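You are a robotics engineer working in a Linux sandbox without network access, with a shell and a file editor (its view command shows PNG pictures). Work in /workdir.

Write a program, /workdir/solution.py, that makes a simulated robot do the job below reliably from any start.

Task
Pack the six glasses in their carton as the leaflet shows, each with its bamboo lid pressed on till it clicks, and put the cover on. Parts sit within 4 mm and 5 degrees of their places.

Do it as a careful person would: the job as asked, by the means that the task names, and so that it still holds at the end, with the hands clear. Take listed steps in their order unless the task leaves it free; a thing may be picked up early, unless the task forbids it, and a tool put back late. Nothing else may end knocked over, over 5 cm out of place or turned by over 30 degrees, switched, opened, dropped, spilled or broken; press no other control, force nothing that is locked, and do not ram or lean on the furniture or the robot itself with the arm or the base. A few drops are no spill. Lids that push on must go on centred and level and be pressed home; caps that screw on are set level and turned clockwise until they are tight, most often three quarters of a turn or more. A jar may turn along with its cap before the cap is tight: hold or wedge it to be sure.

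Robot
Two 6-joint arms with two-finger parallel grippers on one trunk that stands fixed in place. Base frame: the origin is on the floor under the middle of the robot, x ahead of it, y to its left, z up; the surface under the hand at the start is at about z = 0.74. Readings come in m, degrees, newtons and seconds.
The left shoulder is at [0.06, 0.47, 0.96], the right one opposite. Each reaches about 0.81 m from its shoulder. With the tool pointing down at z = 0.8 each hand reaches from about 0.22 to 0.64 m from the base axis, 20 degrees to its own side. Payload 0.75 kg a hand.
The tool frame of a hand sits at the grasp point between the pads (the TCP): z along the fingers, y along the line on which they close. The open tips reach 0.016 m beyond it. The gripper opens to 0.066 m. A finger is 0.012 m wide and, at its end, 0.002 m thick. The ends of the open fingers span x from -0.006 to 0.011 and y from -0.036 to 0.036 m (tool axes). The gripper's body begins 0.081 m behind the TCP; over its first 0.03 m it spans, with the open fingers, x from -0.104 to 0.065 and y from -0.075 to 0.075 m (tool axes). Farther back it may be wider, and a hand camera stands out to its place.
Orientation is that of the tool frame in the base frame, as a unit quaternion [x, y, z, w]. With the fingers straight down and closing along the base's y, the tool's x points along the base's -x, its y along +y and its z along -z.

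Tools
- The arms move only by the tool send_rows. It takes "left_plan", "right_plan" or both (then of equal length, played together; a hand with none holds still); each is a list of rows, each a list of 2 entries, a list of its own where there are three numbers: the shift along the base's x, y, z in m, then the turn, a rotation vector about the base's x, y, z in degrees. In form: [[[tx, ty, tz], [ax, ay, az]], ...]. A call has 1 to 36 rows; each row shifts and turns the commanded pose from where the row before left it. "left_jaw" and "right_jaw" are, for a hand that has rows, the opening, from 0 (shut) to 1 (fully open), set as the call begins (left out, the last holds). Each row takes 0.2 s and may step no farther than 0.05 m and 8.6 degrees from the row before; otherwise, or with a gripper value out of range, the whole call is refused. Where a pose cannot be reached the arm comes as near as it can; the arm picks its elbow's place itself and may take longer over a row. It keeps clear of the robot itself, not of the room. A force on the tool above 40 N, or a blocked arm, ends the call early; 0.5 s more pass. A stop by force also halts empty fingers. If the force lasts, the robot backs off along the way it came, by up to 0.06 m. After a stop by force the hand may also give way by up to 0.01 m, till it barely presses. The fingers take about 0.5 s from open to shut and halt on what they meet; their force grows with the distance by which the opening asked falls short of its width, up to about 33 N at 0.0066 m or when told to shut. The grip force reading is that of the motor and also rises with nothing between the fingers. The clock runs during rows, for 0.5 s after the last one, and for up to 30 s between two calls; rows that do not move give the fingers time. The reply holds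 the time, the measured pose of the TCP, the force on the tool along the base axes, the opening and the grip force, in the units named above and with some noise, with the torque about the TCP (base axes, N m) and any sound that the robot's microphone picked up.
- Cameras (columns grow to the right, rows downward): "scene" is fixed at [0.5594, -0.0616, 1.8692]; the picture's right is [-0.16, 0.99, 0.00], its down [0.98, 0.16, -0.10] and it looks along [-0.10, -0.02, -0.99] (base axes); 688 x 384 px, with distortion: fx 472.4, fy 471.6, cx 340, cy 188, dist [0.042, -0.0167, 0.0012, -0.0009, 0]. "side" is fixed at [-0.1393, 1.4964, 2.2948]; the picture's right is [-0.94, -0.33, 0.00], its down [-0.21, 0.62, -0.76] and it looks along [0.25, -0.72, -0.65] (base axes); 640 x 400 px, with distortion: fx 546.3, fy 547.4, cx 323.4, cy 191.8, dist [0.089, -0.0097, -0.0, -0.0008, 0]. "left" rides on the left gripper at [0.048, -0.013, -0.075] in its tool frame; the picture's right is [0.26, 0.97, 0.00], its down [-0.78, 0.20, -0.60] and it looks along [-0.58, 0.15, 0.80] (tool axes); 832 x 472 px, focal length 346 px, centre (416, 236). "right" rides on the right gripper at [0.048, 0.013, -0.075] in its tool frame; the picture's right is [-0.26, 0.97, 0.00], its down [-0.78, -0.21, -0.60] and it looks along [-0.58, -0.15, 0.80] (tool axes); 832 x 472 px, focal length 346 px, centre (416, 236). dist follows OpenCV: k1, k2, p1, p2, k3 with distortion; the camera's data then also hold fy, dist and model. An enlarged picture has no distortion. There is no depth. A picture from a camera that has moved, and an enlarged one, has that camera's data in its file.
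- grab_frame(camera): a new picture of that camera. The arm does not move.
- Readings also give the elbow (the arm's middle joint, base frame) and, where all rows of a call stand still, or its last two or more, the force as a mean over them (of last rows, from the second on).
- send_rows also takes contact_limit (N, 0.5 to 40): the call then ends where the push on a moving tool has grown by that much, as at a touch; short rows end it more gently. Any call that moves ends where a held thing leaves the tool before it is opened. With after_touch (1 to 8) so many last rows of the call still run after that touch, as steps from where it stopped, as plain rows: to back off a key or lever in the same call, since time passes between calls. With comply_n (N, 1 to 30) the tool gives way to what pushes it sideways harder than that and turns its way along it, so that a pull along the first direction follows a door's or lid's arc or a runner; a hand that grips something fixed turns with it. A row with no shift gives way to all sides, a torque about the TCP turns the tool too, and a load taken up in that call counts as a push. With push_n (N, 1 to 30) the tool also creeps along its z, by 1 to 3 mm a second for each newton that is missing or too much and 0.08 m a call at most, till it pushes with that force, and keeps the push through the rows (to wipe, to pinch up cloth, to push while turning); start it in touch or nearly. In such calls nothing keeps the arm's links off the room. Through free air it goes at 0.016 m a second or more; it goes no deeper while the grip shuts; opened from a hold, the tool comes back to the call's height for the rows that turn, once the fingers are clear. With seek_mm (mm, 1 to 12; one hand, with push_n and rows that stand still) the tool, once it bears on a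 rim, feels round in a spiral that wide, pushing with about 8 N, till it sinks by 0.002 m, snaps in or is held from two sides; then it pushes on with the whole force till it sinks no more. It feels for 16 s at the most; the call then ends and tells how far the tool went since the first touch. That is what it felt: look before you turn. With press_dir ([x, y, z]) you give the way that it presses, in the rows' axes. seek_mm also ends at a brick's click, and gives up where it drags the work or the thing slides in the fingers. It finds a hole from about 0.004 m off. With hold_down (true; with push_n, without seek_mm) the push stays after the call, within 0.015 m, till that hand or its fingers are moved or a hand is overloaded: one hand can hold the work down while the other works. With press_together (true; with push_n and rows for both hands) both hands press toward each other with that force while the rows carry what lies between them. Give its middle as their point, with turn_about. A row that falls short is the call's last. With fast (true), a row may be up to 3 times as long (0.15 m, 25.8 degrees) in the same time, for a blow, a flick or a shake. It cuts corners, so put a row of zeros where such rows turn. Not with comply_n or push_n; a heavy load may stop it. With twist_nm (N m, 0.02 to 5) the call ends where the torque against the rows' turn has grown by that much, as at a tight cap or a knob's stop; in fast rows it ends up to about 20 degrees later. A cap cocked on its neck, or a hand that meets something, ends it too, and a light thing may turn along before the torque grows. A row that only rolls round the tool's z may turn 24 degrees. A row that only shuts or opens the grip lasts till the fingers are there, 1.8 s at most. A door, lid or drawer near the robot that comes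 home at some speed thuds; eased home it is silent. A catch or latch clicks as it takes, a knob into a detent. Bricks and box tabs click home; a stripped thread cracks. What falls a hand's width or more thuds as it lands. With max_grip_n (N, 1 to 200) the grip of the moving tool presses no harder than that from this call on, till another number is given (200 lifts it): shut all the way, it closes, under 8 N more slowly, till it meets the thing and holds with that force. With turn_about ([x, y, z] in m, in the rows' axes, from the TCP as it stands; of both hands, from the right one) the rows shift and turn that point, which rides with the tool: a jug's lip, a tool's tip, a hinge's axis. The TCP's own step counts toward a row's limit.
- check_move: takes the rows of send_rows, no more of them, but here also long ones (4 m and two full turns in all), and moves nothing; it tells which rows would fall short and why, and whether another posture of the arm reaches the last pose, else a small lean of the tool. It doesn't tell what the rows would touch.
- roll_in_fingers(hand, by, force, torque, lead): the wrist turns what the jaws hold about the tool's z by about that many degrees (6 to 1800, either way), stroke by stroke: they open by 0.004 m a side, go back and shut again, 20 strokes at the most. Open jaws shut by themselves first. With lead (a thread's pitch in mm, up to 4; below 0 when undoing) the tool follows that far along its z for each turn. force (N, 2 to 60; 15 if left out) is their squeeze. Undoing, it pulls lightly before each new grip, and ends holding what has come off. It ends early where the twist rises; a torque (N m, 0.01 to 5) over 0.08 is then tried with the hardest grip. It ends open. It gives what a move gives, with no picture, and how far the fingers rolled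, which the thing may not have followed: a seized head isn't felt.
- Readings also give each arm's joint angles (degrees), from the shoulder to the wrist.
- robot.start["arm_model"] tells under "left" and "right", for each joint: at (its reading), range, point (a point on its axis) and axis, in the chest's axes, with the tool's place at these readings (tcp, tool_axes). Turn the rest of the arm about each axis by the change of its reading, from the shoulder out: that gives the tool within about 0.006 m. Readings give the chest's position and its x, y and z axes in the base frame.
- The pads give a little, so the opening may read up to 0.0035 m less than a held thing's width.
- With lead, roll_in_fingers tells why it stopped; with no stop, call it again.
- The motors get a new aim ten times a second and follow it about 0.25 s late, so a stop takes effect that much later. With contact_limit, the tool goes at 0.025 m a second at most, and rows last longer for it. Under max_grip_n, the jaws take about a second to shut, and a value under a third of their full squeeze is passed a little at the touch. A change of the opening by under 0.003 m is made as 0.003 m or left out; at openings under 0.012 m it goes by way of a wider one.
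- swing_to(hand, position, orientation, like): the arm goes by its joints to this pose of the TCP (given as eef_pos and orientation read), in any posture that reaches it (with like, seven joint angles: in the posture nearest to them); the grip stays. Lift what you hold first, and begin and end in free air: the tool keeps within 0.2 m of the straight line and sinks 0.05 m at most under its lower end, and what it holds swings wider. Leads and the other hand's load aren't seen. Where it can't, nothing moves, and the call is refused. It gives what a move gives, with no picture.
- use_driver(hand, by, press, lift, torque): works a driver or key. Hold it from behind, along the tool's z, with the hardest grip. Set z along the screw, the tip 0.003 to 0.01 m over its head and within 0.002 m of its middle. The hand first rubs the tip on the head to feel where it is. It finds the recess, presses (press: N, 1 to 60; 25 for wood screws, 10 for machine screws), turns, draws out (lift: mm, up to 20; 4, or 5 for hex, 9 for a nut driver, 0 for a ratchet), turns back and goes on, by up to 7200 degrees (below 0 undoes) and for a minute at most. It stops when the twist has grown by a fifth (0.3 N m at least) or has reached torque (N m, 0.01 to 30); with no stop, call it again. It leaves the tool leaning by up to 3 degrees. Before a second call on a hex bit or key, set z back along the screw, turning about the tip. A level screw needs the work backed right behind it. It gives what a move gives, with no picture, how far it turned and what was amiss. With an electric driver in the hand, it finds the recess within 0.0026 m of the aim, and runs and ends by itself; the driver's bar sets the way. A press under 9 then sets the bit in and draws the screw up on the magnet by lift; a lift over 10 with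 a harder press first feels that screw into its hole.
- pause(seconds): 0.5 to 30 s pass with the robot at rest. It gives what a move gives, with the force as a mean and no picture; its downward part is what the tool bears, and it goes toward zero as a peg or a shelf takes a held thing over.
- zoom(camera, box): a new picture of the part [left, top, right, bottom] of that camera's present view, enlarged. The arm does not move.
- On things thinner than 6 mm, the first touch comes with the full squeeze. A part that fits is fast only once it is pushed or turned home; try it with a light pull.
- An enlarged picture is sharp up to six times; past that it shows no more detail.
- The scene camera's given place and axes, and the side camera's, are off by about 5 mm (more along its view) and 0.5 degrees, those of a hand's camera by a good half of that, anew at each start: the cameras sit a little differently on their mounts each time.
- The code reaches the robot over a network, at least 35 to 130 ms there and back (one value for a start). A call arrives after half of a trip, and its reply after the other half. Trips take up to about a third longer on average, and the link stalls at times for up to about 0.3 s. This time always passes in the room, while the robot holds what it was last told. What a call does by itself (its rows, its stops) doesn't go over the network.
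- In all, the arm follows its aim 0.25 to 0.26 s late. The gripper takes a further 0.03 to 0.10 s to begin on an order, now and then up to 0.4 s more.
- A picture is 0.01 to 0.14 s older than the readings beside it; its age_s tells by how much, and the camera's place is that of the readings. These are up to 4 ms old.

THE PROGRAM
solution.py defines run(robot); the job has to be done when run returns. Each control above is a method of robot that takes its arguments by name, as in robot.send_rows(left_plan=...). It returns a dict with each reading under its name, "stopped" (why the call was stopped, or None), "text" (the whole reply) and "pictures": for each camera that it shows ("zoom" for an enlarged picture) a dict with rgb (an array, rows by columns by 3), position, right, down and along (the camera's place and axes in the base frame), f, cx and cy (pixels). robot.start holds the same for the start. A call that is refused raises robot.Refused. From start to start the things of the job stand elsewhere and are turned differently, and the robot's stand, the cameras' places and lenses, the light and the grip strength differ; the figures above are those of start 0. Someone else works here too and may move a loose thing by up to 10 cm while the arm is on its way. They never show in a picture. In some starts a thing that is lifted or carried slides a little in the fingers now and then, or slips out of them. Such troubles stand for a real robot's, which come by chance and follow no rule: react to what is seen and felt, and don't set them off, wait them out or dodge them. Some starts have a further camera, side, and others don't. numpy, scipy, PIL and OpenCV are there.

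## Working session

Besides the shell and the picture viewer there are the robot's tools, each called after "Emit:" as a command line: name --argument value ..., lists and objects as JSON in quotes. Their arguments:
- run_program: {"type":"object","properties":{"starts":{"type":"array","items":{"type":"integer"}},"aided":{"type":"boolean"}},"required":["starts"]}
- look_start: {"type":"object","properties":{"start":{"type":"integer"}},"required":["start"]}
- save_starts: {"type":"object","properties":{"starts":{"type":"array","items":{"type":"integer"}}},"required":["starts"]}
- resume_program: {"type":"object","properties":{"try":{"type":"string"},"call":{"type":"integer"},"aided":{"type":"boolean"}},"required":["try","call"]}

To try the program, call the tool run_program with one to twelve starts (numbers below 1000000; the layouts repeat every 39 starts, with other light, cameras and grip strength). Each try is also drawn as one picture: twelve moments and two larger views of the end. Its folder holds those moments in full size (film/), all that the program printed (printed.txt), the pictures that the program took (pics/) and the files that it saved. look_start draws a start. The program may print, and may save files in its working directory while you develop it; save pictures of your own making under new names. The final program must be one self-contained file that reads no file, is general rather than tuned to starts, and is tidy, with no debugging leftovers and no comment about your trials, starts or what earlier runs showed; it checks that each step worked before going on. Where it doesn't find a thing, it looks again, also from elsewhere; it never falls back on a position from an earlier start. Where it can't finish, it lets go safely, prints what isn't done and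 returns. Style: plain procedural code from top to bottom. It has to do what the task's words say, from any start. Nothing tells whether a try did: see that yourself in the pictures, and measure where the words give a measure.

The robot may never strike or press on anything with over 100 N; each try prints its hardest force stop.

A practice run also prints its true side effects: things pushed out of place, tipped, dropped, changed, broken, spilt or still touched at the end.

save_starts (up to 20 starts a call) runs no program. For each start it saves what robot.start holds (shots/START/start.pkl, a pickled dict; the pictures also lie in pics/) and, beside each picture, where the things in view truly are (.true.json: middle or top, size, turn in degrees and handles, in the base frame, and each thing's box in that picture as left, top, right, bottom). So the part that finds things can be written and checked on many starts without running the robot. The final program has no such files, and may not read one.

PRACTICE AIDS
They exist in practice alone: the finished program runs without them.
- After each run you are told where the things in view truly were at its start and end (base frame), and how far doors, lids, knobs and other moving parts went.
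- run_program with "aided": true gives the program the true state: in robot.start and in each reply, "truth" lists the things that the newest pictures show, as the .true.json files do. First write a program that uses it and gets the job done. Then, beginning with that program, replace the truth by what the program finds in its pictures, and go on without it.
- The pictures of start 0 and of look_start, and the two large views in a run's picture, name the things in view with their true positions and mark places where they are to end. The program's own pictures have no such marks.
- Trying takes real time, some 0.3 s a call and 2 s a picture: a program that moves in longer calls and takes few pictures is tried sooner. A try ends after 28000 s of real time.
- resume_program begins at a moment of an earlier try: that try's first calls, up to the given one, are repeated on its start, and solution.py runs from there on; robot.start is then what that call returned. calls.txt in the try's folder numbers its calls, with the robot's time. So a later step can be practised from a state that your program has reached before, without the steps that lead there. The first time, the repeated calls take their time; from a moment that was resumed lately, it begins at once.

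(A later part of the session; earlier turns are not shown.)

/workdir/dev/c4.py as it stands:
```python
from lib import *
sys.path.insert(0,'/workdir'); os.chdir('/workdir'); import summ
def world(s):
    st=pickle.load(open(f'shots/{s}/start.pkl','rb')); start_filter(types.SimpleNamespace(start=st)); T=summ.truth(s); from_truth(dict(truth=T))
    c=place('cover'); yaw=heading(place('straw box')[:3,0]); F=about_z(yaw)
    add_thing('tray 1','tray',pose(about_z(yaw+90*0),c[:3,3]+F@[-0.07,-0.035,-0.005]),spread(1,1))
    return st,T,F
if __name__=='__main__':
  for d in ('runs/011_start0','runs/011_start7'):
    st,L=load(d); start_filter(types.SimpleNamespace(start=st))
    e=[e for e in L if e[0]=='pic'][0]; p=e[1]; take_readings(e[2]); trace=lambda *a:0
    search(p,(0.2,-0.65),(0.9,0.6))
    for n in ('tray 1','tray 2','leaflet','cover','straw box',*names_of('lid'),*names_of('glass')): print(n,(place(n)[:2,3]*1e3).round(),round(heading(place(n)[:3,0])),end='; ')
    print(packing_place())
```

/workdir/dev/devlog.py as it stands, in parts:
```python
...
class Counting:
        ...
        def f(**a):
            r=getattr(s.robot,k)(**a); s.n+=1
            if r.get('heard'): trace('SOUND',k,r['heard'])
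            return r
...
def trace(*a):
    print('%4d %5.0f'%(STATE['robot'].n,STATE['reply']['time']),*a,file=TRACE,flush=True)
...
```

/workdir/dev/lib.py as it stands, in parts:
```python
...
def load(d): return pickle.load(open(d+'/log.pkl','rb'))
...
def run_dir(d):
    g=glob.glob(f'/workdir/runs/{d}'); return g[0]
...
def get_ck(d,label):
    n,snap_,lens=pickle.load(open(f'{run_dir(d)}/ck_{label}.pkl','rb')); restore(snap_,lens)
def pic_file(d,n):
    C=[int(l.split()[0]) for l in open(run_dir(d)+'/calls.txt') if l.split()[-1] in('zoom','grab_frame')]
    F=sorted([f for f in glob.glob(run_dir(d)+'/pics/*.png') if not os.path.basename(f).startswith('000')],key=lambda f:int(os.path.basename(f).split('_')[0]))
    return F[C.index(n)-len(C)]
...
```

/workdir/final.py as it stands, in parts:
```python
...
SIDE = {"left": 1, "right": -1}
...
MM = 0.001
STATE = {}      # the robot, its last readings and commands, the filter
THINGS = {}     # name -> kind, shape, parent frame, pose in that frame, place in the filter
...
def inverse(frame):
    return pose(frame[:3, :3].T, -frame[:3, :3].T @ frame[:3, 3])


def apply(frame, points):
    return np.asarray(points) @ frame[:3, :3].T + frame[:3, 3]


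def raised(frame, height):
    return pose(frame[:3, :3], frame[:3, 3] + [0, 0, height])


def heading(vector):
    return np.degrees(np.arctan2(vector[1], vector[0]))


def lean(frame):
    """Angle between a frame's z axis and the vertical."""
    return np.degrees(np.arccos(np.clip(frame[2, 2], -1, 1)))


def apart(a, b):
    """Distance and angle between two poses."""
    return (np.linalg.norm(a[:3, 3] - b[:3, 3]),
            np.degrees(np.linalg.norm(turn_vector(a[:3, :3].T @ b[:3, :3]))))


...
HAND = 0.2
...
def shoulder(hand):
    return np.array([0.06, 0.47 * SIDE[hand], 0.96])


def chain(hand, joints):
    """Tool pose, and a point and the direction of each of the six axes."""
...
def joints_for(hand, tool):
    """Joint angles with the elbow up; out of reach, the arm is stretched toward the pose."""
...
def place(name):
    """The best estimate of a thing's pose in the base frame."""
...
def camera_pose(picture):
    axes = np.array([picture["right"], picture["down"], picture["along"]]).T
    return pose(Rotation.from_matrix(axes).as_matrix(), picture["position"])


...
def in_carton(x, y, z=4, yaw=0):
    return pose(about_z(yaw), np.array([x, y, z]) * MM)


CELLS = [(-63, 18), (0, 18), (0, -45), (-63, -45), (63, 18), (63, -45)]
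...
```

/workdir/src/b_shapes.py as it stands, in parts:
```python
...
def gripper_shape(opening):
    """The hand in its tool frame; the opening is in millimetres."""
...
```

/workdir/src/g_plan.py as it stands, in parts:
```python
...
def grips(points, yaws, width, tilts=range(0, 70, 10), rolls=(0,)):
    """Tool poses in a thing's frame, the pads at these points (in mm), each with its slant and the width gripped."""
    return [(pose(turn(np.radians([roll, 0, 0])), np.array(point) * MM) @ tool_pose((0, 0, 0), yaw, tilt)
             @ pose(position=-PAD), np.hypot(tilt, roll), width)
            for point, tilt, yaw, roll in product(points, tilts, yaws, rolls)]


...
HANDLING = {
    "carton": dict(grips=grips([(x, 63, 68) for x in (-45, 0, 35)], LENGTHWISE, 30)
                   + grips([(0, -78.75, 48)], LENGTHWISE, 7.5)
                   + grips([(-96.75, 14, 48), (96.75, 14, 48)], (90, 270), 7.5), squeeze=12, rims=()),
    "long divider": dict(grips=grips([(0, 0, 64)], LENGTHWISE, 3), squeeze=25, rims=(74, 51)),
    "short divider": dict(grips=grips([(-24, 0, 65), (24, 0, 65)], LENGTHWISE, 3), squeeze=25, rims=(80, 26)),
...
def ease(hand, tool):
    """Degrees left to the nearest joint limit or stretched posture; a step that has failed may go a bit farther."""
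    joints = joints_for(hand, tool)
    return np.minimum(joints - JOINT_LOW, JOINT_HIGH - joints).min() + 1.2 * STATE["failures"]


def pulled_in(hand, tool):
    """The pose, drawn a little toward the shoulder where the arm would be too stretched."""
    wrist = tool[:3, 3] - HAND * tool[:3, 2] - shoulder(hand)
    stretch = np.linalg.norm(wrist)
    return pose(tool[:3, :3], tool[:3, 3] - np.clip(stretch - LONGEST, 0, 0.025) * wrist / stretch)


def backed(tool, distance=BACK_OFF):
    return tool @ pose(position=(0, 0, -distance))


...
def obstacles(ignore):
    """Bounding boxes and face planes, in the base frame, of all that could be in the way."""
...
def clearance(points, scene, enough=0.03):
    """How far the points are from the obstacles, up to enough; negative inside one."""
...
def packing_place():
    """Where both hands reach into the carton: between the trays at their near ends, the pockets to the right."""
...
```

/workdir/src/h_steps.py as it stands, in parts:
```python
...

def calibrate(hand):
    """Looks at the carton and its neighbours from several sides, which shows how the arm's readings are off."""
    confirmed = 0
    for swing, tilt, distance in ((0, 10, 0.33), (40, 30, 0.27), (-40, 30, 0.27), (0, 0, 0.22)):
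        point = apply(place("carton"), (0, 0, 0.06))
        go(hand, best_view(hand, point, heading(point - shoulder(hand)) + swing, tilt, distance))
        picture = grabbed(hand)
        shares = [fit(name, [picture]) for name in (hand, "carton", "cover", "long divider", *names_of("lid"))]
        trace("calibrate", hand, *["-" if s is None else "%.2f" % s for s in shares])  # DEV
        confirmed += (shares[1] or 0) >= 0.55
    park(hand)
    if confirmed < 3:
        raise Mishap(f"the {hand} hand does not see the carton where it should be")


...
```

```bash
cd /workdir/dev; cat > t.py <<'E'
from lib import *
import re
for d in sorted(glob.glob('/workdir/runs/0[2-4]*')):
    if not os.path.exists(d+'/ck_long.pkl') or not os.path.exists(d+'/ck_glass3.pkl'): continue
    b=os.path.basename(d)
    if int(b[:3])<26: continue
    try:
        get_ck(b,'long'); p0=place('carton'); out=[]; last=p0
        for l in ['short0','short1','straw','tube']+[f'{k}{i}' for k in('glass','lid') for i in range(6)]+['cover','park']:
            if not os.path.exists(d+f'/ck_{l}.pkl'): break
            get_ck(b,l); a=apart(last,place('carton')); last=place('carton')
            if a[0]>0.005 or a[1]>2.5: out.append(f'{l}:{a[0]*1000:.0f}mm/{a[1]:.0f}')
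        print(b,p0[:2,3],'%.0f'%heading(p0[:3,0]),*out)
    except Exception as e: print(b,'err',e)
E
python3 t.py
```

```text
031_start50 [0.413 0.011] -177
031_start53 [0.408 0.011] -178
031_start62 [0.411 0.009] -179
031_start66 [0.45  0.008] 179
031_start68 [ 0.406 -0.031] -180
031_start73 [0.412 0.012] -180
031_start78 [ 0.343 -0.086] -180
031_start79 [ 0.356 -0.035] -180
031_start83 [ 0.406 -0.089] 179 glass2:4mm/11
031_start84 [ 0.455 -0.046] 178
031_start93 [ 0.4   -0.051] 178
033_start133 [ 0.353 -0.017] 179
033_start134 [ 0.363 -0.02 ] -180
033_start135 [0.359 0.011] 180
033_start136 [ 0.351 -0.076] 179
033_start137 [ 0.357 -0.036] -180
033_start138 [0.352 0.01 ] -179
033_start141 [ 0.358 -0.066] -180
033_start143 [ 0.407 -0.044] 178
033_start147 [0.358 0.009] 180
033_start149 [0.346 0.007] 180
033_start150 [0.4   0.009] 179
033_start152 [ 0.41  -0.006] 179
046_start1024 [ 0.409 -0.061] 180 glass2:4mm/11
```

```bash
cd /workdir/dev; cat > t2.py <<'E'
from lib import *
get_ck('046_start1024','glass3')
print(place('carton')[:3,3],heading(place('carton')[:3,0]),packing_place()[:3,3],heading(packing_place()[:3,0]))
base=place('carton'); name='glass 5'
scene=obstacles({name,*SIDE})
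for F in (0,5):
  STATE['failures']=F
  for cell in CELLS[3:]:
    tg=in_carton(*cell); print('cell',cell,(base@tg)[:3,3],'F',F)
    for hand in SIDE:
        rows=[]
        for grip,tilt,w in HANDLING['glass']['grips']:
            tool=base@tg@grip
            slack=min(ease(hand, tool), ease(hand, backed(tool)), ease(hand, raised(tool, 0.1 - 0.02)) + 2, ease(hand, pulled_in(hand, raised(tool, 0.1))) + 4)
            sp=clearance(apply(tool, gripper_shape(62)["points"]), scene, 0.012)/MM
            rows.append((min(slack/20,(sp-1)/8),tilt,round(heading(tool[:3,1])-90),round(slack,1),round(sp,1)))
        rows.sort(reverse=True); print('  ',hand,[r[1:] for r in rows[:7]])
E
python3 t2.py | sed 's/np.float64//g'
```

```text
[ 0.413 -0.062  0.74 ] 169.05021830628803 [ 0.408 -0.06   0.74 ] -179.99076746693697
cell (-63, -45) [ 0.484 -0.03   0.744] F 0
   left [((30.0), -41, (18.3), (1.0)), ((40.0), -26, (20.6), (-2.1)), ((20.0), -41, (-8.7), (2.1)), ((20.0), -56, (-8.7), (-2.3)), ((50.0), -116, (-10.7), (-2.4)), ((50.0), -131, (-10.7), (2.1)), ((50.0), -146, (-10.7), (5.3))]
   right [((10.0), 34, (5.7), (2.8)), ((30.0), -251, (13.5), (1.1)), ((20.0), -251, (2.2), (-0.1)), ((20.0), 34, (21.9), (-0.5)), ((40.0), -26, (8.0), (-2.1)), ((40.0), -251, (14.3), (-2.3)), ((40.0), -176, (-10.7), (-2.4))]
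cell (63, 18) [ 0.348 -0.068  0.744] F 0
   left [((30.0), -56, (22.4), (5.5)), ((20.0), -56, (22.5), (5.3)), ((30.0), -71, (23.0), (4.9)), ((20.0), -71, (22.3), (3.8)), ((40.0), -71, (6.9), (4.8)), ((40.0), -56, (5.6), (6.1)), ((50.0), -41, (9.5), (2.5))]
   right [((40.0), -56, (12.2), (6.1)), ((30.0), -56, (21.0), (5.5)), ((20.0), -56, (26.5), (5.3)), ((30.0), -71, (8.7), (4.9)), ((20.0), -71, (22.8), (3.8)), ((20.0), 49, (23.1), (3.8)), ((60.0), -41, (10.8), (3.3))]
cell (63, -45) [ 0.36  -0.006  0.744] F 0
   left [((30.0), -56, (15.0), (6.8)), ((20.0), -56, (31.8), (6.6)), ((0.0), -161, (18.0), (6.6)), ((0.0), 19, (16.8), (6.6)), ((0.0), -176, (18.3), (6.6)), ((0.0), 4, (16.1), (6.6)), ((0.0), -191, (18.5), (6.6))]
   right [((0.0), -161, (21.2), (6.6)), ((0.0), 19, (19.9), (6.6)), ((0.0), -176, (21.0), (6.6)), ((0.0), 4, (20.1), (6.6)), ((0.0), -191, (20.8), (6.6)), ((0.0), -11, (20.3), (6.6)), ((0.0), -206, (20.7), (6.6))]
cell (-63, -45) [ 0.484 -0.03   0.744] F 5
   left [((30.0), -41, (24.3), (1.0)), ((20.0), -41, (-2.7), (2.1)), ((50.0), -131, (-4.7), (2.1)), ((50.0), -146, (-4.7), (5.3)), ((50.0), -161, (-4.7), (2.8)), ((40.0), -131, (-4.7), (2.3)), ((40.0), -146, (-4.7), (6.2))]
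   right [((10.0), 34, (11.7), (2.8)), ((30.0), -251, (19.5), (1.1)), ((20.0), -251, (8.2), (-0.1)), ((20.0), 34, (27.9), (-0.5)), ((30.0), -41, (-4.7), (1.0)), ((30.0), -131, (-4.7), (2.6)), ((30.0), -146, (-4.7), (7.0))]
cell (63, 18) [ 0.348 -0.068  0.744] F 5
   left [((40.0), -56, (11.6), (6.1)), ((30.0), -56, (28.4), (5.5)), ((20.0), -56, (28.5), (5.3)), ((30.0), -71, (29.0), (4.9)), ((40.0), -71, (12.9), (4.8)), ((20.0), -71, (28.3), (3.8)), ((50.0), -41, (15.5), (2.5))]
   right [((40.0), -56, (18.2), (6.1)), ((30.0), -56, (27.0), (5.5)), ((20.0), -56, (32.5), (5.3)), ((30.0), -71, (14.7), (4.9)), ((20.0), -71, (28.8), (3.8)), ((20.0), 49, (29.1), (3.8)), ((60.0), -41, (16.8), (3.3))]
cell (63, -45) [ 0.36  -0.006  0.744] F 5
   left [((30.0), -56, (21.0), (6.8)), ((20.0), -56, (37.8), (6.6)), ((0.0), -161, (24.0), (6.6)), ((0.0), 19, (22.8), (6.6)), ((0.0), -176, (24.3), (6.6)), ((0.0), 4, (22.1), (6.6)), ((0.0), -191, (24.5), (6.6))]
   right [((0.0), -161, (27.2), (6.6)), ((0.0), 19, (25.9), (6.6)), ((0.0), -176, (27.0), (6.6)), ((0.0), 4, (26.1), (6.6)), ((0.0), -191, (26.8), (6.6)), ((0.0), -11, (26.3), (6.6)), ((0.0), -206, (26.7), (6.6))]
```

```bash
cd /workdir/dev; cat c5.py; cat > t2.py <<'E'
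from lib import *
get_ck('046_start1024','glass3')
base=place('carton'); name='glass 5'
scene=obstacles({name,*SIDE})
tg=in_carton(*CELLS[3]); hand='left'
for z in (93,97,100):
  rows=[]
  for grip,tilt,w in grips([(0,0,z)],range(-180,180,3),56,range(0,70,2)):
    tool=base@tg@grip
    slack=min(ease(hand, tool), ease(hand, backed(tool)), ease(hand, raised(tool, 0.1 - 0.02)) + 2, ease(hand, pulled_in(hand, raised(tool, 0.1))) + 4)
    if slack<0: continue
    sp=clearance(apply(tool, gripper_shape(62)["points"]), scene, 0.012)/MM
    rows.append((min(slack/20,(sp-1)/8),int(tilt),round(heading(tool[:3,1])-90),round(float(slack),1),round(float(sp),1)))
  rows.sort(reverse=True); print(z,hand,[r[1:] for r in rows[:12]])
E
python3 t2.py
```

```text
from c4 import *
import c4
def setup(s):
    st,T,F=world(s)
    L=np.array([t['centre'][:2] for t in T if 'lid' in t['name']]); G=np.array([t['centre'][:2] for t in T if 'glass' in t['name']])
    ontray=[t for t in T if t['foot_top_z'][0]>0.744]
    Gt=np.array([t['centre'][:2] for t in ontray if 'glass' in t['name']])@F[:2,:2]
    c=np.array([Gt[:,0].min()-0.043,(Gt[:,1].min()+Gt[:,1].max())/2])
    add_thing('tray 2','tray',pose(F,F@[*c,0.74]),spread(1,1))
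    n=len(L)
    for y in (-0.095,0,0.095):
        if n<6: n+=1; add_thing(f'lid {n}','lid',pose(F,F@[c[0]-0.126,c[1]+y,0.745]),spread(1,1))
    add_thing('leaflet','leaflet',pose(F@about_z(-90),F@[c[0]+0.29,c[1]-0.36,0.74]),spread(1,1))
    return missing()
if __name__=='__main__':
    import lib
    G=lib.__dict__
    OUT=[]
    G['press_home']=lambda *a:True
    def carry(name,plan,berth=0):
        T=(place(plan['parent']) if plan['parent'] else np.eye(4))@plan['target']
        add_thing(name,THINGS[name]['kind'],plan['target'],spread(1,1),plan['parent']); return True
    G['carry']=carry; G['park_both']=lambda:0; G['check_things']=lambda:0
    G['trace']=lambda *a: OUT.append(a[1][:2]+a[2][0].upper()+str(a[4])+'/'+a[5][6:9] if a[0]=='plan' else str(a))
    for s in map(int,sys.argv[1:]):
        OUT.clear(); t=time.time(); m=setup(s); start_servo()
        try:
            persist(bring_carton); OUT.append('|')
            for p in PACKING: persist(pack,*p)
        except Unfinished as e: OUT.append('FAIL '+str(e))
        print(s,m or '',packing_place()[:2,3].round(2),'%.0fs'%(time.time()-t),*OUT,flush=True)
93 left [(22, -44, 6.4, 2.9), (26, -41, 15.3, 2.7), (24, -41, 11.4, 2.7), (22, -41, 6.4, 2.4), (24, -44, 12.1, 2.2), (28, -41, 16.9, 1.9), (28, -38, 16.6, 1.6), (26, -44, 15.5, 1.5), (26, -38, 15.0, 1.4), (22, -47, 6.4, 1.2), (24, -38, 10.4, 1.1), (30, -38, 18.0, 1.0)]
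97 left [(22, -44, 6.4, 4.1), (22, -47, 6.4, 3.8), (24, -44, 10.8, 3.4), (26, -41, 15.6, 3.2), (24, -47, 11.2, 3.1), (24, -41, 10.0, 3.0), (28, -41, 17.2, 3.0), (22, -41, 5.7, 2.9), (26, -44, 15.8, 2.7), (26, -47, 15.9, 2.4), (22, -50, 6.4, 2.4), (30, -41, 18.6, 2.4)]
100 left [(26, -44, 16.0, 4.7), (24, -44, 9.6, 4.7), (28, -44, 17.6, 4.4), (30, -44, 19.0, 3.8), (24, -47, 10.1, 3.7), (30, -41, 18.8, 3.4), (28, -41, 17.4, 3.4), (26, -41, 15.8, 3.4), (24, -41, 8.8, 3.3), (32, -41, 20.0, 3.3), (22, -47, 5.8, 4.3), (26, -47, 16.1, 3.2)]
```

```bash
cd /workdir/dev; cat > t2.py <<'E'
from lib import *
import json
d='045_start1024'
J=lambda f:json.load(open(f.replace('.png','.json')))
get_ck('046_start1024','calibrate')
mount=THINGS['left camera']['base']
for n in (633,640,643,646,652,678,680,689,695,698):
    j=J(pic_file(d,n)); 
    if n==633: print(j)
    tool=camera_pose(j)@inverse(mount); q=joints_for('left',tool)
    wrist = tool[:3, 3] - HAND * tool[:3, 2] - shoulder('left')
    print(n,tool[:3,3],'yaw %.1f tilt %.1f'%(heading(tool[:3,1])-90,180-lean(tool)),q.round(1),'%.4f'%np.linalg.norm(wrist))
E
python3 t2.py; sed -n 1,3p ../runs/045_start1024/calls.txt
```

```text
{'position': [0.419, -0.0085, 0.9381], 'right': [0.7723, 0.6338, -0.0434], 'down': [0.3073, -0.3128, 0.8987], 'along': [0.556, -0.7074, -0.4363], 'f': 346.2, 'cx': 416.0, 'cy': 236.0, 'age_s': 0.031}
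633 [ 0.468 -0.071  0.895] yaw -63.8 tilt 27.7 [ 52.6  57.2  32.7   1.4  62.5 -12.7] 0.5954
640 [ 0.471 -0.074  0.876] yaw -64.1 tilt 28.6 [ 52.2  58.3  34.6   2.9  58.6 -13.7] 0.5935
643 [ 0.469 -0.073  0.873] yaw -64.4 tilt 34.3 [ 51.8  52.2  49.1   5.7  44.8 -16.6] 0.5732
646 [ 0.469 -0.074  0.869] yaw -64.3 tilt 35.4 [ 51.8  51.8  51.    6.2  42.2 -17. ] 0.5700
652 [ 0.452 -0.043  0.916] yaw -64.6 tilt 34.9 [ 51.2  40.5  62.9   7.   42.2 -18.3] 0.5456
678 [0.352 0.201 0.805] yaw -141.6 tilt 18.4 [  33.8   26.9  106.2   22.2   53.9 -122.1] 0.4100
680 [ 0.407 -0.072  0.909] yaw -62.8 tilt 18.7 [58.4 55.2 31.8 -3.3 74.6 -4.8] 0.5963
689 [ 0.408 -0.073  0.87 ] yaw -63.5 tilt 18.0 [58.1 57.  35.5 -2.7 69.7 -5.5] 0.5925
695 [ 0.397 -0.055  0.917] yaw -63.4 tilt 16.9 [58.1 49.2 41.2 -2.8 72.9 -5.5] 0.5854
698 [ 0.372 -0.016  0.977] yaw -61.4 tilt 10.1 [58.3 42.1 42.  -2.9 86.2 -3.4] 0.5844
1 0.8 s swing_to
2 7.0 s send_rows
3 7.9 s swing_to
```

```bash
cd /workdir/dev; cat devlog.py | head -60; cat > t2.py <<'E'
from lib import *
from collections import Counter
C=Counter()
for d in sorted(glob.glob('/workdir/runs/0[2-4]*')):
    b=os.path.basename(d)
    if int(b[:3])<26 or not os.path.exists(d+'/log.pkl'): continue
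    lens,L=load(d); seq=[]
    def flush():
        if seq and seq[0][1][7] is not None:
            C[len(seq)]+=1
            if len(seq)>=6:
                errs=[np.linalg.norm(chain(e[1],e[3])[0][:3,3]-chain(e[1],e[6])[0][:3,3])/MM for n,e in seq]
                if np.median(errs)>3: print(b,seq[0][0],seq[0][1][1],seq[0][1][8],np.round(errs,1),np.round([e[9][2] for n,e in seq],1),seq[-1][1][6].round())
        seq.clear()
    for e in L:
        if e[0]=='move':
            ee=('move',)+tuple(e[2:]) if isinstance(e[1],int) else e
            seq.append((e[1] if isinstance(e[1],int) else 0,ee))
        elif e[0]=='pic': flush()
print(sorted(C.items()))
E
python3 t2.py
```

```text
import pickle, time, os
cv2.setNumThreads(1)
np.set_printoptions(precision=2,suppress=True,linewidth=200)
LOG=[]; TRACE=open('trace.txt','w')
class Counting:
    def __init__(s,robot,n=0): s.robot=robot; s.n=n; s.start=robot.start; s.Refused=robot.Refused
    def __getattr__(s,k):
        def f(**a):
            r=getattr(s.robot,k)(**a); s.n+=1
            if r.get('heard'): trace('SOUND',k,r['heard'])
            return r
        return f
def trace(*a):
    print('%4d %5.0f'%(STATE['robot'].n,STATE['reply']['time']),*a,file=TRACE,flush=True)
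def note(what,*a):
    if what=='call':
        LOG.append(('call',STATE['robot'].n,a[0],{k:v for k,v in a[1].items() if 'plan' not in k},{k:v for k,v in a[2].items() if k not in('pictures','truth')},{h:place(h) for h in SIDE},dict(STATE.get('command',{}))))
        keys=STATE.setdefault('keys',set(a[2])|{'pictures'})
        extra=None
        snd=[l for l in a[2]['text'].splitlines() if any(w in l.lower() for w in('sound','click','thud','heard','microph'))]
        if extra: trace('SOUND',extra)
    elif what=='move': LOG.append(('move',STATE['robot'].n)+a)
    elif what=='picture':
        p={k:v for k,v in a[0].items() if k not in('log','rgb')}
        p['png']=cv2.imencode('.png',a[0]['rgb'],[cv2.IMWRITE_PNG_COMPRESSION,1])[1] if 'position' not in p else None
        LOG.append(('pic',STATE['robot'].n,p,snapshot()))
def snapshot():
    S={k:(v.copy() if hasattr(v,'copy') else v) for k,v in STATE.items() if k not in('robot','lens','reply','first picture')}
    S['reply']={k:v for k,v in STATE['reply'].items() if k not in('pictures','text','arm_model')}
    import copy
    return copy.deepcopy((S,{n:{k:v for k,v in t.items() if k!='shape'} for n,t in THINGS.items()}))
def checkpoint(label):
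    pickle.dump((STATE['robot'].n,snapshot(),STATE['lens']),open(f'ck_{label}.pkl','wb')); trace('=====',label)
def restore(snap,lens):
    import copy
    S,T=copy.deepcopy(snap); STATE.update({'holders':[],**S}); STATE['lens']=lens; THINGS.clear(); THINGS.update(T)
    for n,t in T.items(): t['shape']=KINDS[t['kind']]['shape'] if t['kind'] in KINDS else room_shape(200) if n=='room' else gripper_shape(round(S['reply'][n+'_width']/MM*2)/2) if n in SIDE else None
def save(): pickle.dump((STATE.get('lens'),LOG),open('log.pkl','wb'))
def load_first(d):
    lens,L=pickle.load(open(f'/workdir/runs/{d}/log.pkl','rb')); p=dict([e for e in L if e[0]=='pic'][0][2]); p['rgb']=cv2.imdecode(p['png'],1); STATE['first picture']=p
031_start68 549 left glass 5 [1.7 6.3 6.7 8.2 1.4 1.6] [-1.9 -1.3  0.  -0.4  0.  -0.3] [ 37.  55.  37.  39.  83. -88.]
031_start84 351 left glass 1 [3.7 3.4 7.8 5.3 6.6 1.9 1.9] [-1.  -2.  -1.2 -0.9 -0.5 -2.2 -3.3] [49. 53. 41. -1. 48.  6.]
031_start84 838 left lid 3 [ 1.7 11.9  3.7  8.2 12.7 10.9  1.9] [ 0.8  1.1  0.3 -0.4  2.6  0.   8.2] [45. 63. 23.  3. 76.  0.]
033_start138 651 left lid 6 [6.8 3.9 3.5 3.3 2.6 1.3] [ 2.6  0.7  0.5  0.  -0.9  0. ] [53. 48. 50. -0. 73. -4.]
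033_start141 368 left glass 4 [4.8 4.1 4.  3.7 3.4 2.1] [-0.5 -0.6 -1.3 -1.4 -1.  -2.1] [57. 48. 45. -2. 58. -3.]
033_start150 958 right cover [7.1 8.8 6.6 2.5 3.1 2.3 2.2] [ 0.1 -0.6  0.1 -2.1 -1.5 -3.   0.4] [ 64.  39.  54. -27.  76.  70.]
034_start0 45 left None [1.6 3.2 2.3 9.6 5.7 8.4] [-0.8 -2.  -0.6 -1.1  0.3 -0.9] [  36.   30.   76.    2.   73. -125.]
034_start0 58 left None [1.7 1.7 5.  2.9 3.2 4. ] [ 0.  -0.3 -1.1  0.  -1.4  0.3] [-20.  -3. 121.   1.  61.  -7.]
034_start12 57 left None [0.8 3.5 3.5 2.3 3.3 3.4] [ 0.3 -1.5 -1.5  0.4  0.4 -1.2] [ -2.  -5. 123.   3.  63.  -0.]
034_start19 43 left None [2.2 1.1 2.5 5.4 5.2 5.3 7.5] [-0.1 -0.3 -0.7 -0.8  0.8  1.5 -1. ] [41. 35. 68.  2. 68.  1.]
034_start3 46 left None [2.5 1.5 3.3 7.4 3.8 4.7 6.8] [-0.2 -1.1 -2.8 -2.  -1.3  0.2 -0.8] [  28.   26.   82.    2.   73. -120.]
034_start30 43 left None [0.7 3.  1.6 5.2 3.9 4.9] [-1.2 -1.1 -1.1  0.3 -0.5 -0.6] [ 20.  19.  94. -13.  68.  84.]
034_start37 46 left None [1.2 4.6 7.7 3.4 8.5 3.8] [-0.4 -2.6 -0.9 -1.9 -0.2 -0.3] [ 18.  22.  88.   9.  59. -12.]
034_start8 41 left None [1.9 1.8 0.7 2.4 4.5 7.8 6.8 6.5] [ 0.3  0.2 -1.7 -2.1 -0.7  0.2 -1.  -0.7] [  10.   25.   84.    2.   71. -125.]
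035_start1 41 left None [2.1 0.6 6.5 6.4 1.4 6.7 6.6] [ 0.1 -1.5 -1.4 -1.3 -0.3  0.9 -2. ] [ 14.  19.  94.  12.  65. -81.]
035_start16 63 left None [1.4 1.9 2.5 4.  4.  6.4] [-0.3 -2.2 -2.2 -1.1 -0.8 -1.2] [ 38.  27.  82.   0.  62. -10.]
035_start33 41 left None [0.3 3.7 3.4 3.5 6.7 3.7] [ 0.2 -2.1 -1.   0.   0.1 -0.4] [23. 23. 87. -6. 63. 45.]
035_start4 41 left None [0.7 4.2 1.4 4.  5.9 6.8] [-0.2 -2.1 -1.1 -0.4  1.1 -0.7] [ 27.  25.  84.  -3.  72. -93.]
043_start136 509 left None [ 2.3  1.5  9.5  1.1  4.   8.1 10.4] [-0.3 -0.2 -2.3 -1.5  1.1 -0.3 -0.9] [ 31.  35.  69.   7.  58. -12.]
043_start136 525 left None [3.  0.9 2.6 7.1 6.3 3.4] [-1.7 -0.9 -2.1  3.   1.2  0.1] [-59. -13. 100.   2.  93. -53.]
044_start143 533 left None [ 0.4  3.4  2.8  6.5  7.4 11.8] [-0.6 -1.9 -1.1  0.4  0.  -1.1] [15. 39. 60.  3. 72.  2.]
[(1, 2989), (2, 1503), (3, 563), (4, 339), (5, 125), (6, 96), (7, 34), (8, 6)]
```

```bash
cd /workdir/dev; cat > t3.py <<'E'
from lib import *
def show(b,n0,n1):
    lens,L=load(run_dir(b)); print(b)
    for e in L:
        if e[0]=='move' and n0<=e[1]<=n1:
            _,n,hand,p0,p1,dirn,lead,q,push,held,F=e
            T=lambda q:chain(hand,q)[0][:3,3]/MM
            print(n,'want',(p1-p0)[:3].round(2),'got',(q-p0)[:3].round(2),'dir',dirn[:3].round(1),'w',lead[1:3,0].round(2),'f',lead[1:3,1].round(2),'want',(T(p1)-T(p0)).round(1),'err',(T(q)-T(p1)).round(1),'Fz',F[2],push,'q',q[1:3].round(1))
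        if e[0]=='pic' and n0<=e[1]<=n1: print(e[1],'pic')
show('031_start84',832,846); show('031_start68',546,556); show('031_start84',349,358)
E
python3 t3.py | cut -c1-230
```

```text
031_start84
833 want [ 0.   -3.66 -0.43] got [ 0.03 -3.26 -0.78] dir [ 0. -1. -1.] w [-1.16 -0.72] f [0.82 0.43] want [-0.2 -0.  35. ] err [-0.4 -0.3 -2.2] Fz -0.9 0.0 q [44.1 73.8]
834 pic
835 want [ 10.78  21.43 -62.18] got [ 10.75  18.   -56.24] dir [-0.  1. -1.] w [-1.26 -0.67] f [0.85 0.41] want [  33.4 -107.2  100.3] err [-0.8  1.1  5.1] Fz 0.3 0.0 q [62.1 17.5]
836 pic
837 pic
838 want [ 0.04  3.22 -1.53] got [ 0.06  2.97 -1.3 ] dir [ 0.2  1.  -1. ] w [-0.65 -0.88] f [0.88 0.45] want [  3.2  -3.8 -25.6] err [-0.5  1.2  1.1] Fz 0.8 0.0 q [65.1 16.2]
839 want [-0.03  0.44 -0.62] got [ 0.   -0.86  4.09] dir [-0.8  1.  -1. ] w [-0.55 -0.92] f [0.88 0.46] want [ 0.5 -1.1 -1. ] err [ -1.1   1.3 -11.8] Fz 1.1 0.0 q [64.2 20.3]
840 want [-0.03  1.54 -5.21] got [ 0.08  1.01 -3.82] dir [-0.4  1.  -1. ] w [-0.26 -1.07] f [0.9  0.48] want [ 1.1 -1.3 11.8] err [-2.5  1.1 -2.5] Fz 0.3 0.0 q [65.2 16.5]
841 want [-0.11  0.74 -1.82] got [-0.16  0.69 -0.4 ] dir [-1.  1. -1.] w [-0.13 -1.2 ] f [0.91 0.5 ] want [ 2.5 -1.1  2.5] err [-1.7  1.7 -7.8] Fz -0.4 0.0 q [65.9 16.1]
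842 want [ 0.05  0.09 -1.5 ] got [ 0.2  -0.66  2.16] dir [ 0.7  1.  -1. ] w [-0.12 -1.32] f [0.92 0.52] want [ 1.7 -1.7  7.9] err [ -2.8   0.8 -12.4] Fz 2.6 0.0 q [65.2 18.3]
843 want [-0.15  0.86 -3.89] got [-0.1  -0.14 -0.04] dir [-0.9  1.  -1. ] w [-0.12 -1.32] f [0.92 0.52] want [ 2.8 -0.8 12.4] err [ -2.6   1.  -10.6] Fz 0.0 0.0 q [65.1 18.2]
844 want [-0.05 -1.43  3.13] got [ 0.02 -2.05  4.72] dir [-0.8 -1.   1. ] w [ 0.07 -1.43] f [0.94 0.54] want [ 2.6 -0.9 -0.4] err [-0.6 -0.7 -1.7] Fz 8.2 0 q [63.  22.9]
845 pic
846 pic
031_start68
546 want [ 10.47  10.31 -32.59] got [ 10.37   9.41 -31.61] dir [-0. -1.  1.] w [-1.67 -0.38] f [0.88 0.38] want [-137.6 -114.8   65.9] err [0.7 2.3 3.1] Fz -0.7 0.0 q [53.4 34.8]
547 pic
548 pic
549 want [0.04 1.25 2.51] got [0.   0.98 3.26] dir [0.2 1.  1. ] w [-1.04 -0.66] f [0.86 0.33] want [ -0.3  -1.7 -25.1] err [ 0.1  0.9 -1.5] Fz -1.9 0.0 q [54.4 38. ]
550 want [ 0.04  0.22 -0.67] got [-0.01  0.62 -0.3 ] dir [ 0.9  1.  -1. ] w [-0.93 -0.82] f [0.89 0.3 ] want [-0.1 -0.9  1.5] err [-0.4  1.  -6.2] Fz -1.3 0.0 q [55.  37.7]
551 want [ 0.05 -0.41 -0.35] got [ 0.04 -0.05  0.08] dir [ 0.8 -1.  -1. ] w [-1.05 -0.89] f [0.86 0.32] want [ 0.4 -1.   6.2] err [ 0.6  0.8 -6.6] Fz 0.0 0.0 q [55.  37.8]
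552 want [ 0.01 -0.36 -0.42] got [-0.03 -0.17  0.66] dir [ 0.2 -1.  -1. ] w [-1.14 -0.95] f [0.89 0.33] want [-0.6 -0.8  6.6] err [ 0.1  1.1 -8.1] Fz -0.4 0.0 q [54.8 38.5]
553 want [ 0.04 -0.2  -1.07] got [ 0.02  0.14 -1.57] dir [ 0.6 -1.  -1. ] w [-1.18 -1.09] f [0.9  0.36] want [-0.1 -1.   8.1] err [ 0.9  0.  -1.1] Fz 0.0 0.0 q [55.  36.9]
554 want [ 0.02 -0.36  0.54] got [-0.03 -0.02  0.14] dir [ 0.7 -1.   1. ] w [-1.24 -1.02] f [0.92 0.35] want [-0.9 -0.   1.1] err [ 0.3  0.5 -1.5] Fz -0.3 0.0 q [54.9 37.1]
555 pic
556 pic
031_start84
349 pic
350 pic
351 want [0.15 1.75 0.34] got [0.02 1.67 0.83] dir [0.7 1.  0.6] w [-1.03 -0.77] f [0.74 0.35] want [  1.4  -2.6 -20. ] err [-0.5  2.1 -3.1] Fz -1.0 0.0 q [52.9 40. ]
352 want [ 0.13  0.06 -0.45] got [-0.    0.39 -0.68] dir [ 1.  1. -1.] w [-1.   -0.77] f [0.75 0.35] want [ 0.5 -2.1  3.1] err [ 0.5  1.2 -3.2] Fz -2.0 0.0 q [53.3 39.3]
353 want [ 0.14 -0.34  0.24] got [0.11 0.02 0.75] dir [ 1. -1.  1.] w [-1.1  -0.72] f [0.73 0.33] want [-0.5 -1.2  3.2] err [-0.4  1.2 -7.7] Fz -1.2 0.0 q [53.4 40. ]
354 want [ 0.02 -0.37 -0.5 ] got [-0.03 -0.1  -0.22] dir [ 0.4 -1.  -1. ] w [-1.19 -0.81] f [0.76 0.31] want [ 0.4 -1.2  7.7] err [-0.1  1.1 -5.2] Fz -0.9 0.0 q [53.3 39.8]
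355 want [ 0.05 -0.27 -0.27] got [0.04 0.03 0.22] dir [ 0.8 -1.  -1. ] w [-1.24 -0.85] f [0.77 0.32] want [ 0.1 -1.1  5.2] err [ 0.1  1.1 -6.6] Fz -0.5 0.0 q [53.3 40. ]
356 want [ 0.02 -0.31 -0.48] got [ 0.   -0.06 -0.74] dir [ 0.4 -1.  -1. ] w [-1.3  -0.92] f [0.79 0.34] want [-0.1 -1.1  6.6] err [ 0.3  0.5 -1.8] Fz -2.2 0.0 q [53.2 39.3]
357 want [ 0.01 -0.13  1.17] got [ 0.02 -0.22  1.63] dir [ 0.3 -1.   1. ] w [-1.33 -0.89] f [0.8  0.34] want [-0.2 -0.4 -4.2] err [-0.3  0.6 -1.8] Fz -3.3 0.0 q [53.  40.9]
358 pic
```

```bash
cd /workdir/dev; cat > t2.py <<'E'
import glob,os,re
from collections import Counter
C=Counter(); bad=[]
for d in sorted(glob.glob('/workdir/runs/0[2-4]*')):
    b=os.path.basename(d)
    if int(b[:3])<26 or not os.path.exists(d+'/trace.txt'): continue
    L=open(d+'/trace.txt').read().splitlines(); push=False
    for i,l in enumerate(L):
        if ' push ' in l: push=True
        elif ' look ' in l:
            if 'left right' not in l: push=False; continue
            items=re.findall(r'([a-z][a-z ]*?)(?: \d)?:([\d.]+|-)',l.split('right',1)[1])
            held=i+1<len(L) and ' off ' in L[i+1] and 'slip' in L[i+1]
            if held:
                k,s=[x for x in items if x[0].strip()!='carton'][0] if any(x[0].strip()=='lid' for x in items) else items[-1]
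                C[k.strip(),push]+=1
                if s=='-' or float(s)<0.6: bad.append((b,push,l.strip()[:100]))
            push=False
print(sorted(C.items())); print(len(bad)); print(*bad[:40],sep='\n')
E
python3 t2.py; grep -h "lean" /workdir/runs/0[34]*/trace.txt | grep "placed lid" | awk '{print $NF}' | sort -n | tail -8 | tr '\n' ' '
```

```text
[(('brush tube', False), 73), (('brush tube', True), 24), (('cover', False), 109), (('cover', True), 22), (('glass', False), 1226), (('glass', True), 216), (('lid', False), 204), (('lid', True), 69), (('long divider', False), 130), (('long divider', True), 25), (('short divider', False), 257), (('short divider', True), 48), (('straw box', False), 74), (('straw box', True), 24)]
43
('031_start50', True, '753   990  look left right carton:0.94 glass 5:- lid 2:0.76')
('031_start53', True, '731   910  look left right carton:0.86 glass 5:- lid 2:0.64')
('031_start53', False, '772   962  look left right carton:0.86 glass 4:0.29 lid 3:0.62')
('031_start53', False, '814  1015  look left right carton:0.87 glass 2:0.42 lid 1:0.78')
('031_start53', False, '940  1179  look left right carton:0.87 glass 1:0.30 lid 6:0.81')
('031_start62', True, '723   984  look left right carton:0.87 glass 2:- lid 1:0.81')
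('031_start62', False, '760  1034  look left right carton:0.90 glass 1:0.40 lid 3:0.84')
('031_start62', True, '763  1035  look left right carton:0.88 glass 1:0.40 lid 3:0.81')
('031_start62', True, '801  1087  look left right carton:0.89 glass 6:0.59 lid 5:0.82')
('031_start62', True, '839  1138  look left right carton:0.88 glass 4:- lid 2:0.64')
('031_start68', True, '742  1031  look left right carton:0.90 glass 3:- lid 5:0.77')
('031_start68', True, '779  1078  look left right carton:0.89 glass 2:- lid 1:0.81')
('031_start68', False, '815  1126  look left right carton:0.92 glass 4:- lid 2:0.81')
('031_start68', False, '852  1170  look left right carton:0.81 glass 5:0.59 lid 6:0.78')
('031_start68', False, '896  1224  look left right carton:0.88 glass 1:- lid 3:0.82')
('031_start68', True, '899  1226  look left right carton:0.86 glass 1:- lid 3:0.85')
('031_start68', True, '939  1278  look left right carton:0.93 glass 6:- lid 4:0.83')
('031_start73', False, '815  1085  look left right carton:0.96 glass 2:0.32 lid 1:0.82')
('031_start73', False, '853  1135  look left right carton:0.96 glass 1:0.38 lid 2:0.84')
('031_start73', True, '859  1139  look left right carton:0.95 glass 1:0.47 lid 2:0.85')
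('031_start73', False, '895  1189  look left right carton:0.91 glass 5:0.56 lid 3:0.82')
('031_start73', True, '898  1191  look left right carton:0.92 glass 5:0.55 lid 3:0.85')
('031_start78', False, '815  1103  look left right carton:0.94 glass 1:0.27 lid 5:0.84')
('031_start78', False, '853  1159  look left right carton:0.95 glass 4:0.37 lid 3:0.82')
('031_start78', True, '856  1161  look left right carton:0.94 glass 4:- lid 3:0.84')
('031_start78', True, '899  1215  look left right carton:0.95 glass 6:- lid 1:0.76')
('031_start78', False, '943  1287  look left right carton:0.97 glass 3:0.52 lid 2:0.81')
('031_start79', True, '696   873  look left right carton:0.97 glass 5:- lid 3:0.83')
('031_start79', False, '734   919  look left right carton:0.96 glass 3:0.50 lid 2:0.77')
('031_start79', True, '737   921  look left right carton:0.96 glass 3:0.37 lid 2:0.77')
('031_start83', False, '715   909  look left right carton:0.95 glass 2:0.39 lid 6:0.81')
('031_start83', True, '718   911  look left right carton:0.95 glass 2:0.57 lid 6:0.81')
('031_start83', True, '758   961  look left right carton:0.92 glass 1:- lid 3:0.79')
('031_start83', True, '872  1100  look left right carton:0.95 glass 3:- lid 4:0.80')
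('031_start84', True, '714   945  look left right carton:0.83 glass 1:- lid 1:0.72')
('031_start84', False, '753   996  look left right carton:0.80 glass 4:0.55 lid 5:0.78')
('031_start84', False, '797  1055  look left right carton:0.83 glass 3:- lid 4:0.84')
('031_start84', True, '846  1121  look left right carton:0.81 glass 2:- lid 3:0.81')
('031_start93', True, '692   864  look left right carton:0.96 glass 2:- lid 1:0.75')
('033_start133', False, '512   637  look left right carton:0.85 glass 6:0.58')
1.5 1.6 1.6 1.6 1.6 1.6 1.7 2.2 
```

```bash
cd /workdir; grep -h -A1 "look left right.*lid" runs/03[1-3]*/trace.txt runs/02[6-9]*/trace.txt 2>/dev/null | grep -B1 "slip" | grep -o "lid [0-9]:[-0-9.]*" | cut -d: -f2 | sort | head -12 | tr '\n' ' '; echo; grep -h "slip" runs/03[1-3]*/trace.txt | awk '{for(i=1;i<=NF;i++) if($i=="lean") print $(i+1)}' | sort -n | tail -12 | tr '\n' ' '; cat dev/ed.py; cp -r src src_old8; grep -n "alike\|\[::2\]" src/*.py | cut -c1-160
```

```text
0.00 0.04 0.57 0.58 0.59 0.59 0.62 0.62 0.63 0.64 0.64 0.64 
2.1 2.2 2.2 2.3 2.4 2.7 3.1 3.8 4.7 7.8 8.3 8.5 def sub(f,a,b,n=1):
    f='/workdir/src/'+f; s=open(f).read(); assert s.count(a)==1 or (n==0 and a in s),(f,s.count(a),a); open(f,'w').write(s.replace(a,b))
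src/e_search.py:76:    """Plane vectors with their angles doubled, so that opposite ones are alike."""
src/g_plan.py:149:def alike(kind, target, bonus=0.0):
src/i_job.py:21:            for target, bonus in alike(kind, spot, -0.04 * rank)[::2]]
src/i_job.py:90:        plan = plan_move(name, alike(kind, target), parent)
src/i_job.py:105:        neighbour = None if plan else in_the_way(name, alike(kind, target), parent)
src/i_job.py:115:        plan = plan or plan_move(name, alike(kind, target), parent)
```

```bash
cd /workdir; for f in runs/03[1-3]*/trace.txt runs/02[6-9]*/trace.txt; do grep -q "lid [0-9]:0.0[04]" $f && { echo $f; grep -B4 -A12 "lid [0-9]:0.0[04]" $f | cut -c1-150; }; done | head -70; grep -B6 -A8 "lean 8.[35] " runs/03[1-3]*/trace.txt | cut -c6-170 | head -40
```

```text
runs/031_start50/trace.txt
 914  1215  look left lid 3:0.80
 915  1218  at grip [-0.3 -0.6 -0.1]
 916  1219  width 53.7 13.9
 918  1222  look left lid 3:0.89
 922  1232  look left right carton:0.93 glass 4:0.83 lid 3:0.00
 922  1232   off 2.2 height 28.3 lean 0.3 Fz -0.7 slip [0.39 0.06 1.15] [ 0.74 -0.86 -0.  ]
 922  1232 MISHAP in carry the lid 3 cannot be made out in the fingers 0.0537
 923  1232 SOUND send_rows thud
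 923  1239 STOPPED left stopped in row 21 (left hand): the held thing left the tool; the commanded pose is now the measured one
 929  1250 check can:86 cor:100 
 931  1253  look left lid 3:0.00
 935  1266  look left right carton:0.94 glass 4:0.83 lid 3:0.04
 935  1266   off 2.7 height 32.6 lean 0.3 Fz 0.6 slip [0.39 0.06 1.15] [ 0.74 -0.86 -0.  ]
 935  1266 MISHAP in carry the lid 3 has left the tool 0.0
 941  1273  look left right carton:0.93 glass 4:- lid 3:0.27
 943  1279  look left carton:0.79 glass 4:- lid 3:0.55
 943  1279 MISHAP the lid 3 is not where it was let go
 957  1291 lid 0.63+0.89 0.44+0.00 0.43+0.00
 957  1291 plan lid 3 left tilt 0 score 1.01 yaw -120 to 48
 960  1301  look left lid 3:0.13
 960  1301 MISHAP the lid 3 is not where it was
 973  1308 lid 0.63+0.90 0.44+0.00 0.43+0.00
 973  1308 plan lid 3 left tilt 0 score 1.22 yaw 60 to 48
 976  1317  look left lid 3:0.45
runs/033_start143/trace.txt
 672   939 ===== lid1
 676   939 check can:81 li1:- li3:- li4:98 li5:- li6:100 cor:100 
 676   939 plan lid 1 left tilt 20 score 0.42 yaw 60 to -63
 680   950  look left lid 1:0.91
 684   956  look left lid 1:0.00
 684   956 MISHAP the lid 1 is not where it was
 698   968 lid 1.83
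 698   968 plan lid 1 left tilt 20 score 0.61 yaw -0 to -63
 701   978  look left lid 1:0.93
 703   981  look left lid 1:0.91
 704   983  at grip [1.  0.7 1.7]
 705   985  width 53.6 15.7
 707   988  look left lid 1:0.74
 711   998  look left right carton:0.93 lid 1:0.73 glass 1:0.71
 711   998   off 2.7 height 33.0 lean 0.6 Fz -1.3 slip [-1.18 -0.02 -0.61] [-1.04 -0.69  0.02]
 717  1006  look left right carton:0.93 lid 1:0.80 glass 1:0.82
 717  1006   off 0.4 height 11.6 lean 0.3 Fz 0.3 slip [-1.18 -0.03 -0.65] [-1.02 -0.6   0.02]
runs/033_start150/trace.txt
 869  1082 ===== lid5
 875  1082 check can:93 li2:98 cor:98 
 875  1082 plan lid 2 left tilt 0 score 0.65 yaw -105 to 44
 879  1094  look left lid 2:0.95
 881  1096  look left lid 2:0.00
 881  1096 MISHAP the lid 2 is not where it was
 895  1108 lid 1.85
 895  1108 plan lid 2 left tilt 0 score 0.86 yaw -135 to 44
 898  1118  look left lid 2:0.94
 901  1122  look left lid 2:0.92
 904  1127  at grip [-0.2 -0.  -0. ]
 905  1128  width 52.7 16.2
 907  1130  look left lid 2:0.91
 912  1147  look left right carton:0.95 lid 2:0.77 glass 2:0.85
 912  1147   off 3.7 height 33.8 lean 0.2 Fz -0.7 slip [-0.4  -0.07  1.75] [ 0.42 -0.73  0.  ]
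 919  1155  look left right carton:0.95 lid 2:0.81 glass 2:0.71
 919  1155   off 0.4 height 12.8 lean 0.2 Fz -0.6 slip [-0.36 -0.09  1.68] [ 0.35 -0.72  0.01]
031_start68/trace.txt- 843  1159  width 53.2 15.8
031_start68/trace.txt- 845  1161  look left lid 6:0.76
031_start68/trace.txt- 848  1166  look left right carton:0.80 glass 5:0.71 lid 6:0.65
031_start68/trace.txt- 848  1166   off 1.2 height 36.4 lean 0.9 Fz 0.9 slip [-0.3   0.12  1.  ] [-0.02 -0.04  0.  ]
031_start68/trace.txt- 852  1170    shifted lid 6 14 0.78 > 0.36 [ 58. 178. 132. 186.]
031_start68/trace.txt- 852  1170  look left right carton:0.81 glass 5:0.59 lid 6:0.78
031_start68/trace.txt: 852  1170   off 3.0 height 7.4 lean 8.3 Fz 1.9 slip [-0.42 -0.13  1.11] [-1.74  7.34 -0.02]
031_start68/trace.txt- 855  1174  look left right carton:0.78 glass 5:0.79 lid 6:0.82
031_start68/trace.txt- 855  1174   off 0.8 height 5.1 lean 0.3 Fz 0.4 slip [-0.47 -0.15  0.85] [-1.6   6.72 -0.21]
031_start68/trace.txt- 856  1175   push 0 [1.18 1.62] 0.6
031_start68/trace.txt- 858  1175  look left right carton:0.78 glass 5:0.69 lid 6:0.78
031_start68/trace.txt- 858  1175   off 0.8 height 1.8 lean 0.3 Fz 0.6 slip [-0.57 -0.16  0.87] [-1.56  6.6  -0.25]
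031_start68/trace.txt- 864  1182  look left right carton:0.85 glass 5:0.16 lid 6:0.90
031_start68/trace.txt- 864  1182 placed lid 6 off 0.4 height 1.3 lean 1.6
031_start68/trace.txt- 868  1187 SOUND send_rows snap

031_start84/trace.txt-  77   128  look right carton:0.94
031_start84/trace.txt-  81   135  at grip [0.1 0.4 0.2]
031_start84/trace.txt-  82   137  width 29.8 9.9
031_start84/trace.txt-  84   140  look right carton:0.97
031_start84/trace.txt-  86   147    shifted carton 4 0.99 > 0.47 [ 44. 121.  90. 117.]
031_start84/trace.txt-  86   147  look right carton:0.99
031_start84/trace.txt:  86   147   off 10.8 height 32.9 lean 8.5 Fz -1.8 slip [-0.14 -0.16  0.81] [-0.31 -8.97  0.07]
031_start84/trace.txt-  88   152   push 1.5 [ 1.96 -0.38] 1.5
031_start84/trace.txt-  89   152  look right carton:0.94
031_start84/trace.txt-  89   152   off 2.0 height 0.1 lean 0.2 Fz 1.5 slip [-0.11 -0.2   0.78] [-0.47 -9.03  0.06]
031_start84/trace.txt-  94   158  look right carton:1.00
031_start84/trace.txt-  94   158 placed carton off 0.9 height 0.1 lean 0.0
031_start84/trace.txt-  94   158 ===== long
031_start84/trace.txt- 100   158 check can:84 lor:94 sh1:100 sh2:96 stx:94 bre:81 gl1:100 gl2:98 gl3:100 gl4:100 gl5:97 gl6:98 li1:100 li2:100 li3:100 li4:100 li5:10
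031_start84/trace.txt- 100   158 plan long divider right tilt 20 score 1.49 yaw -269 to -2
```

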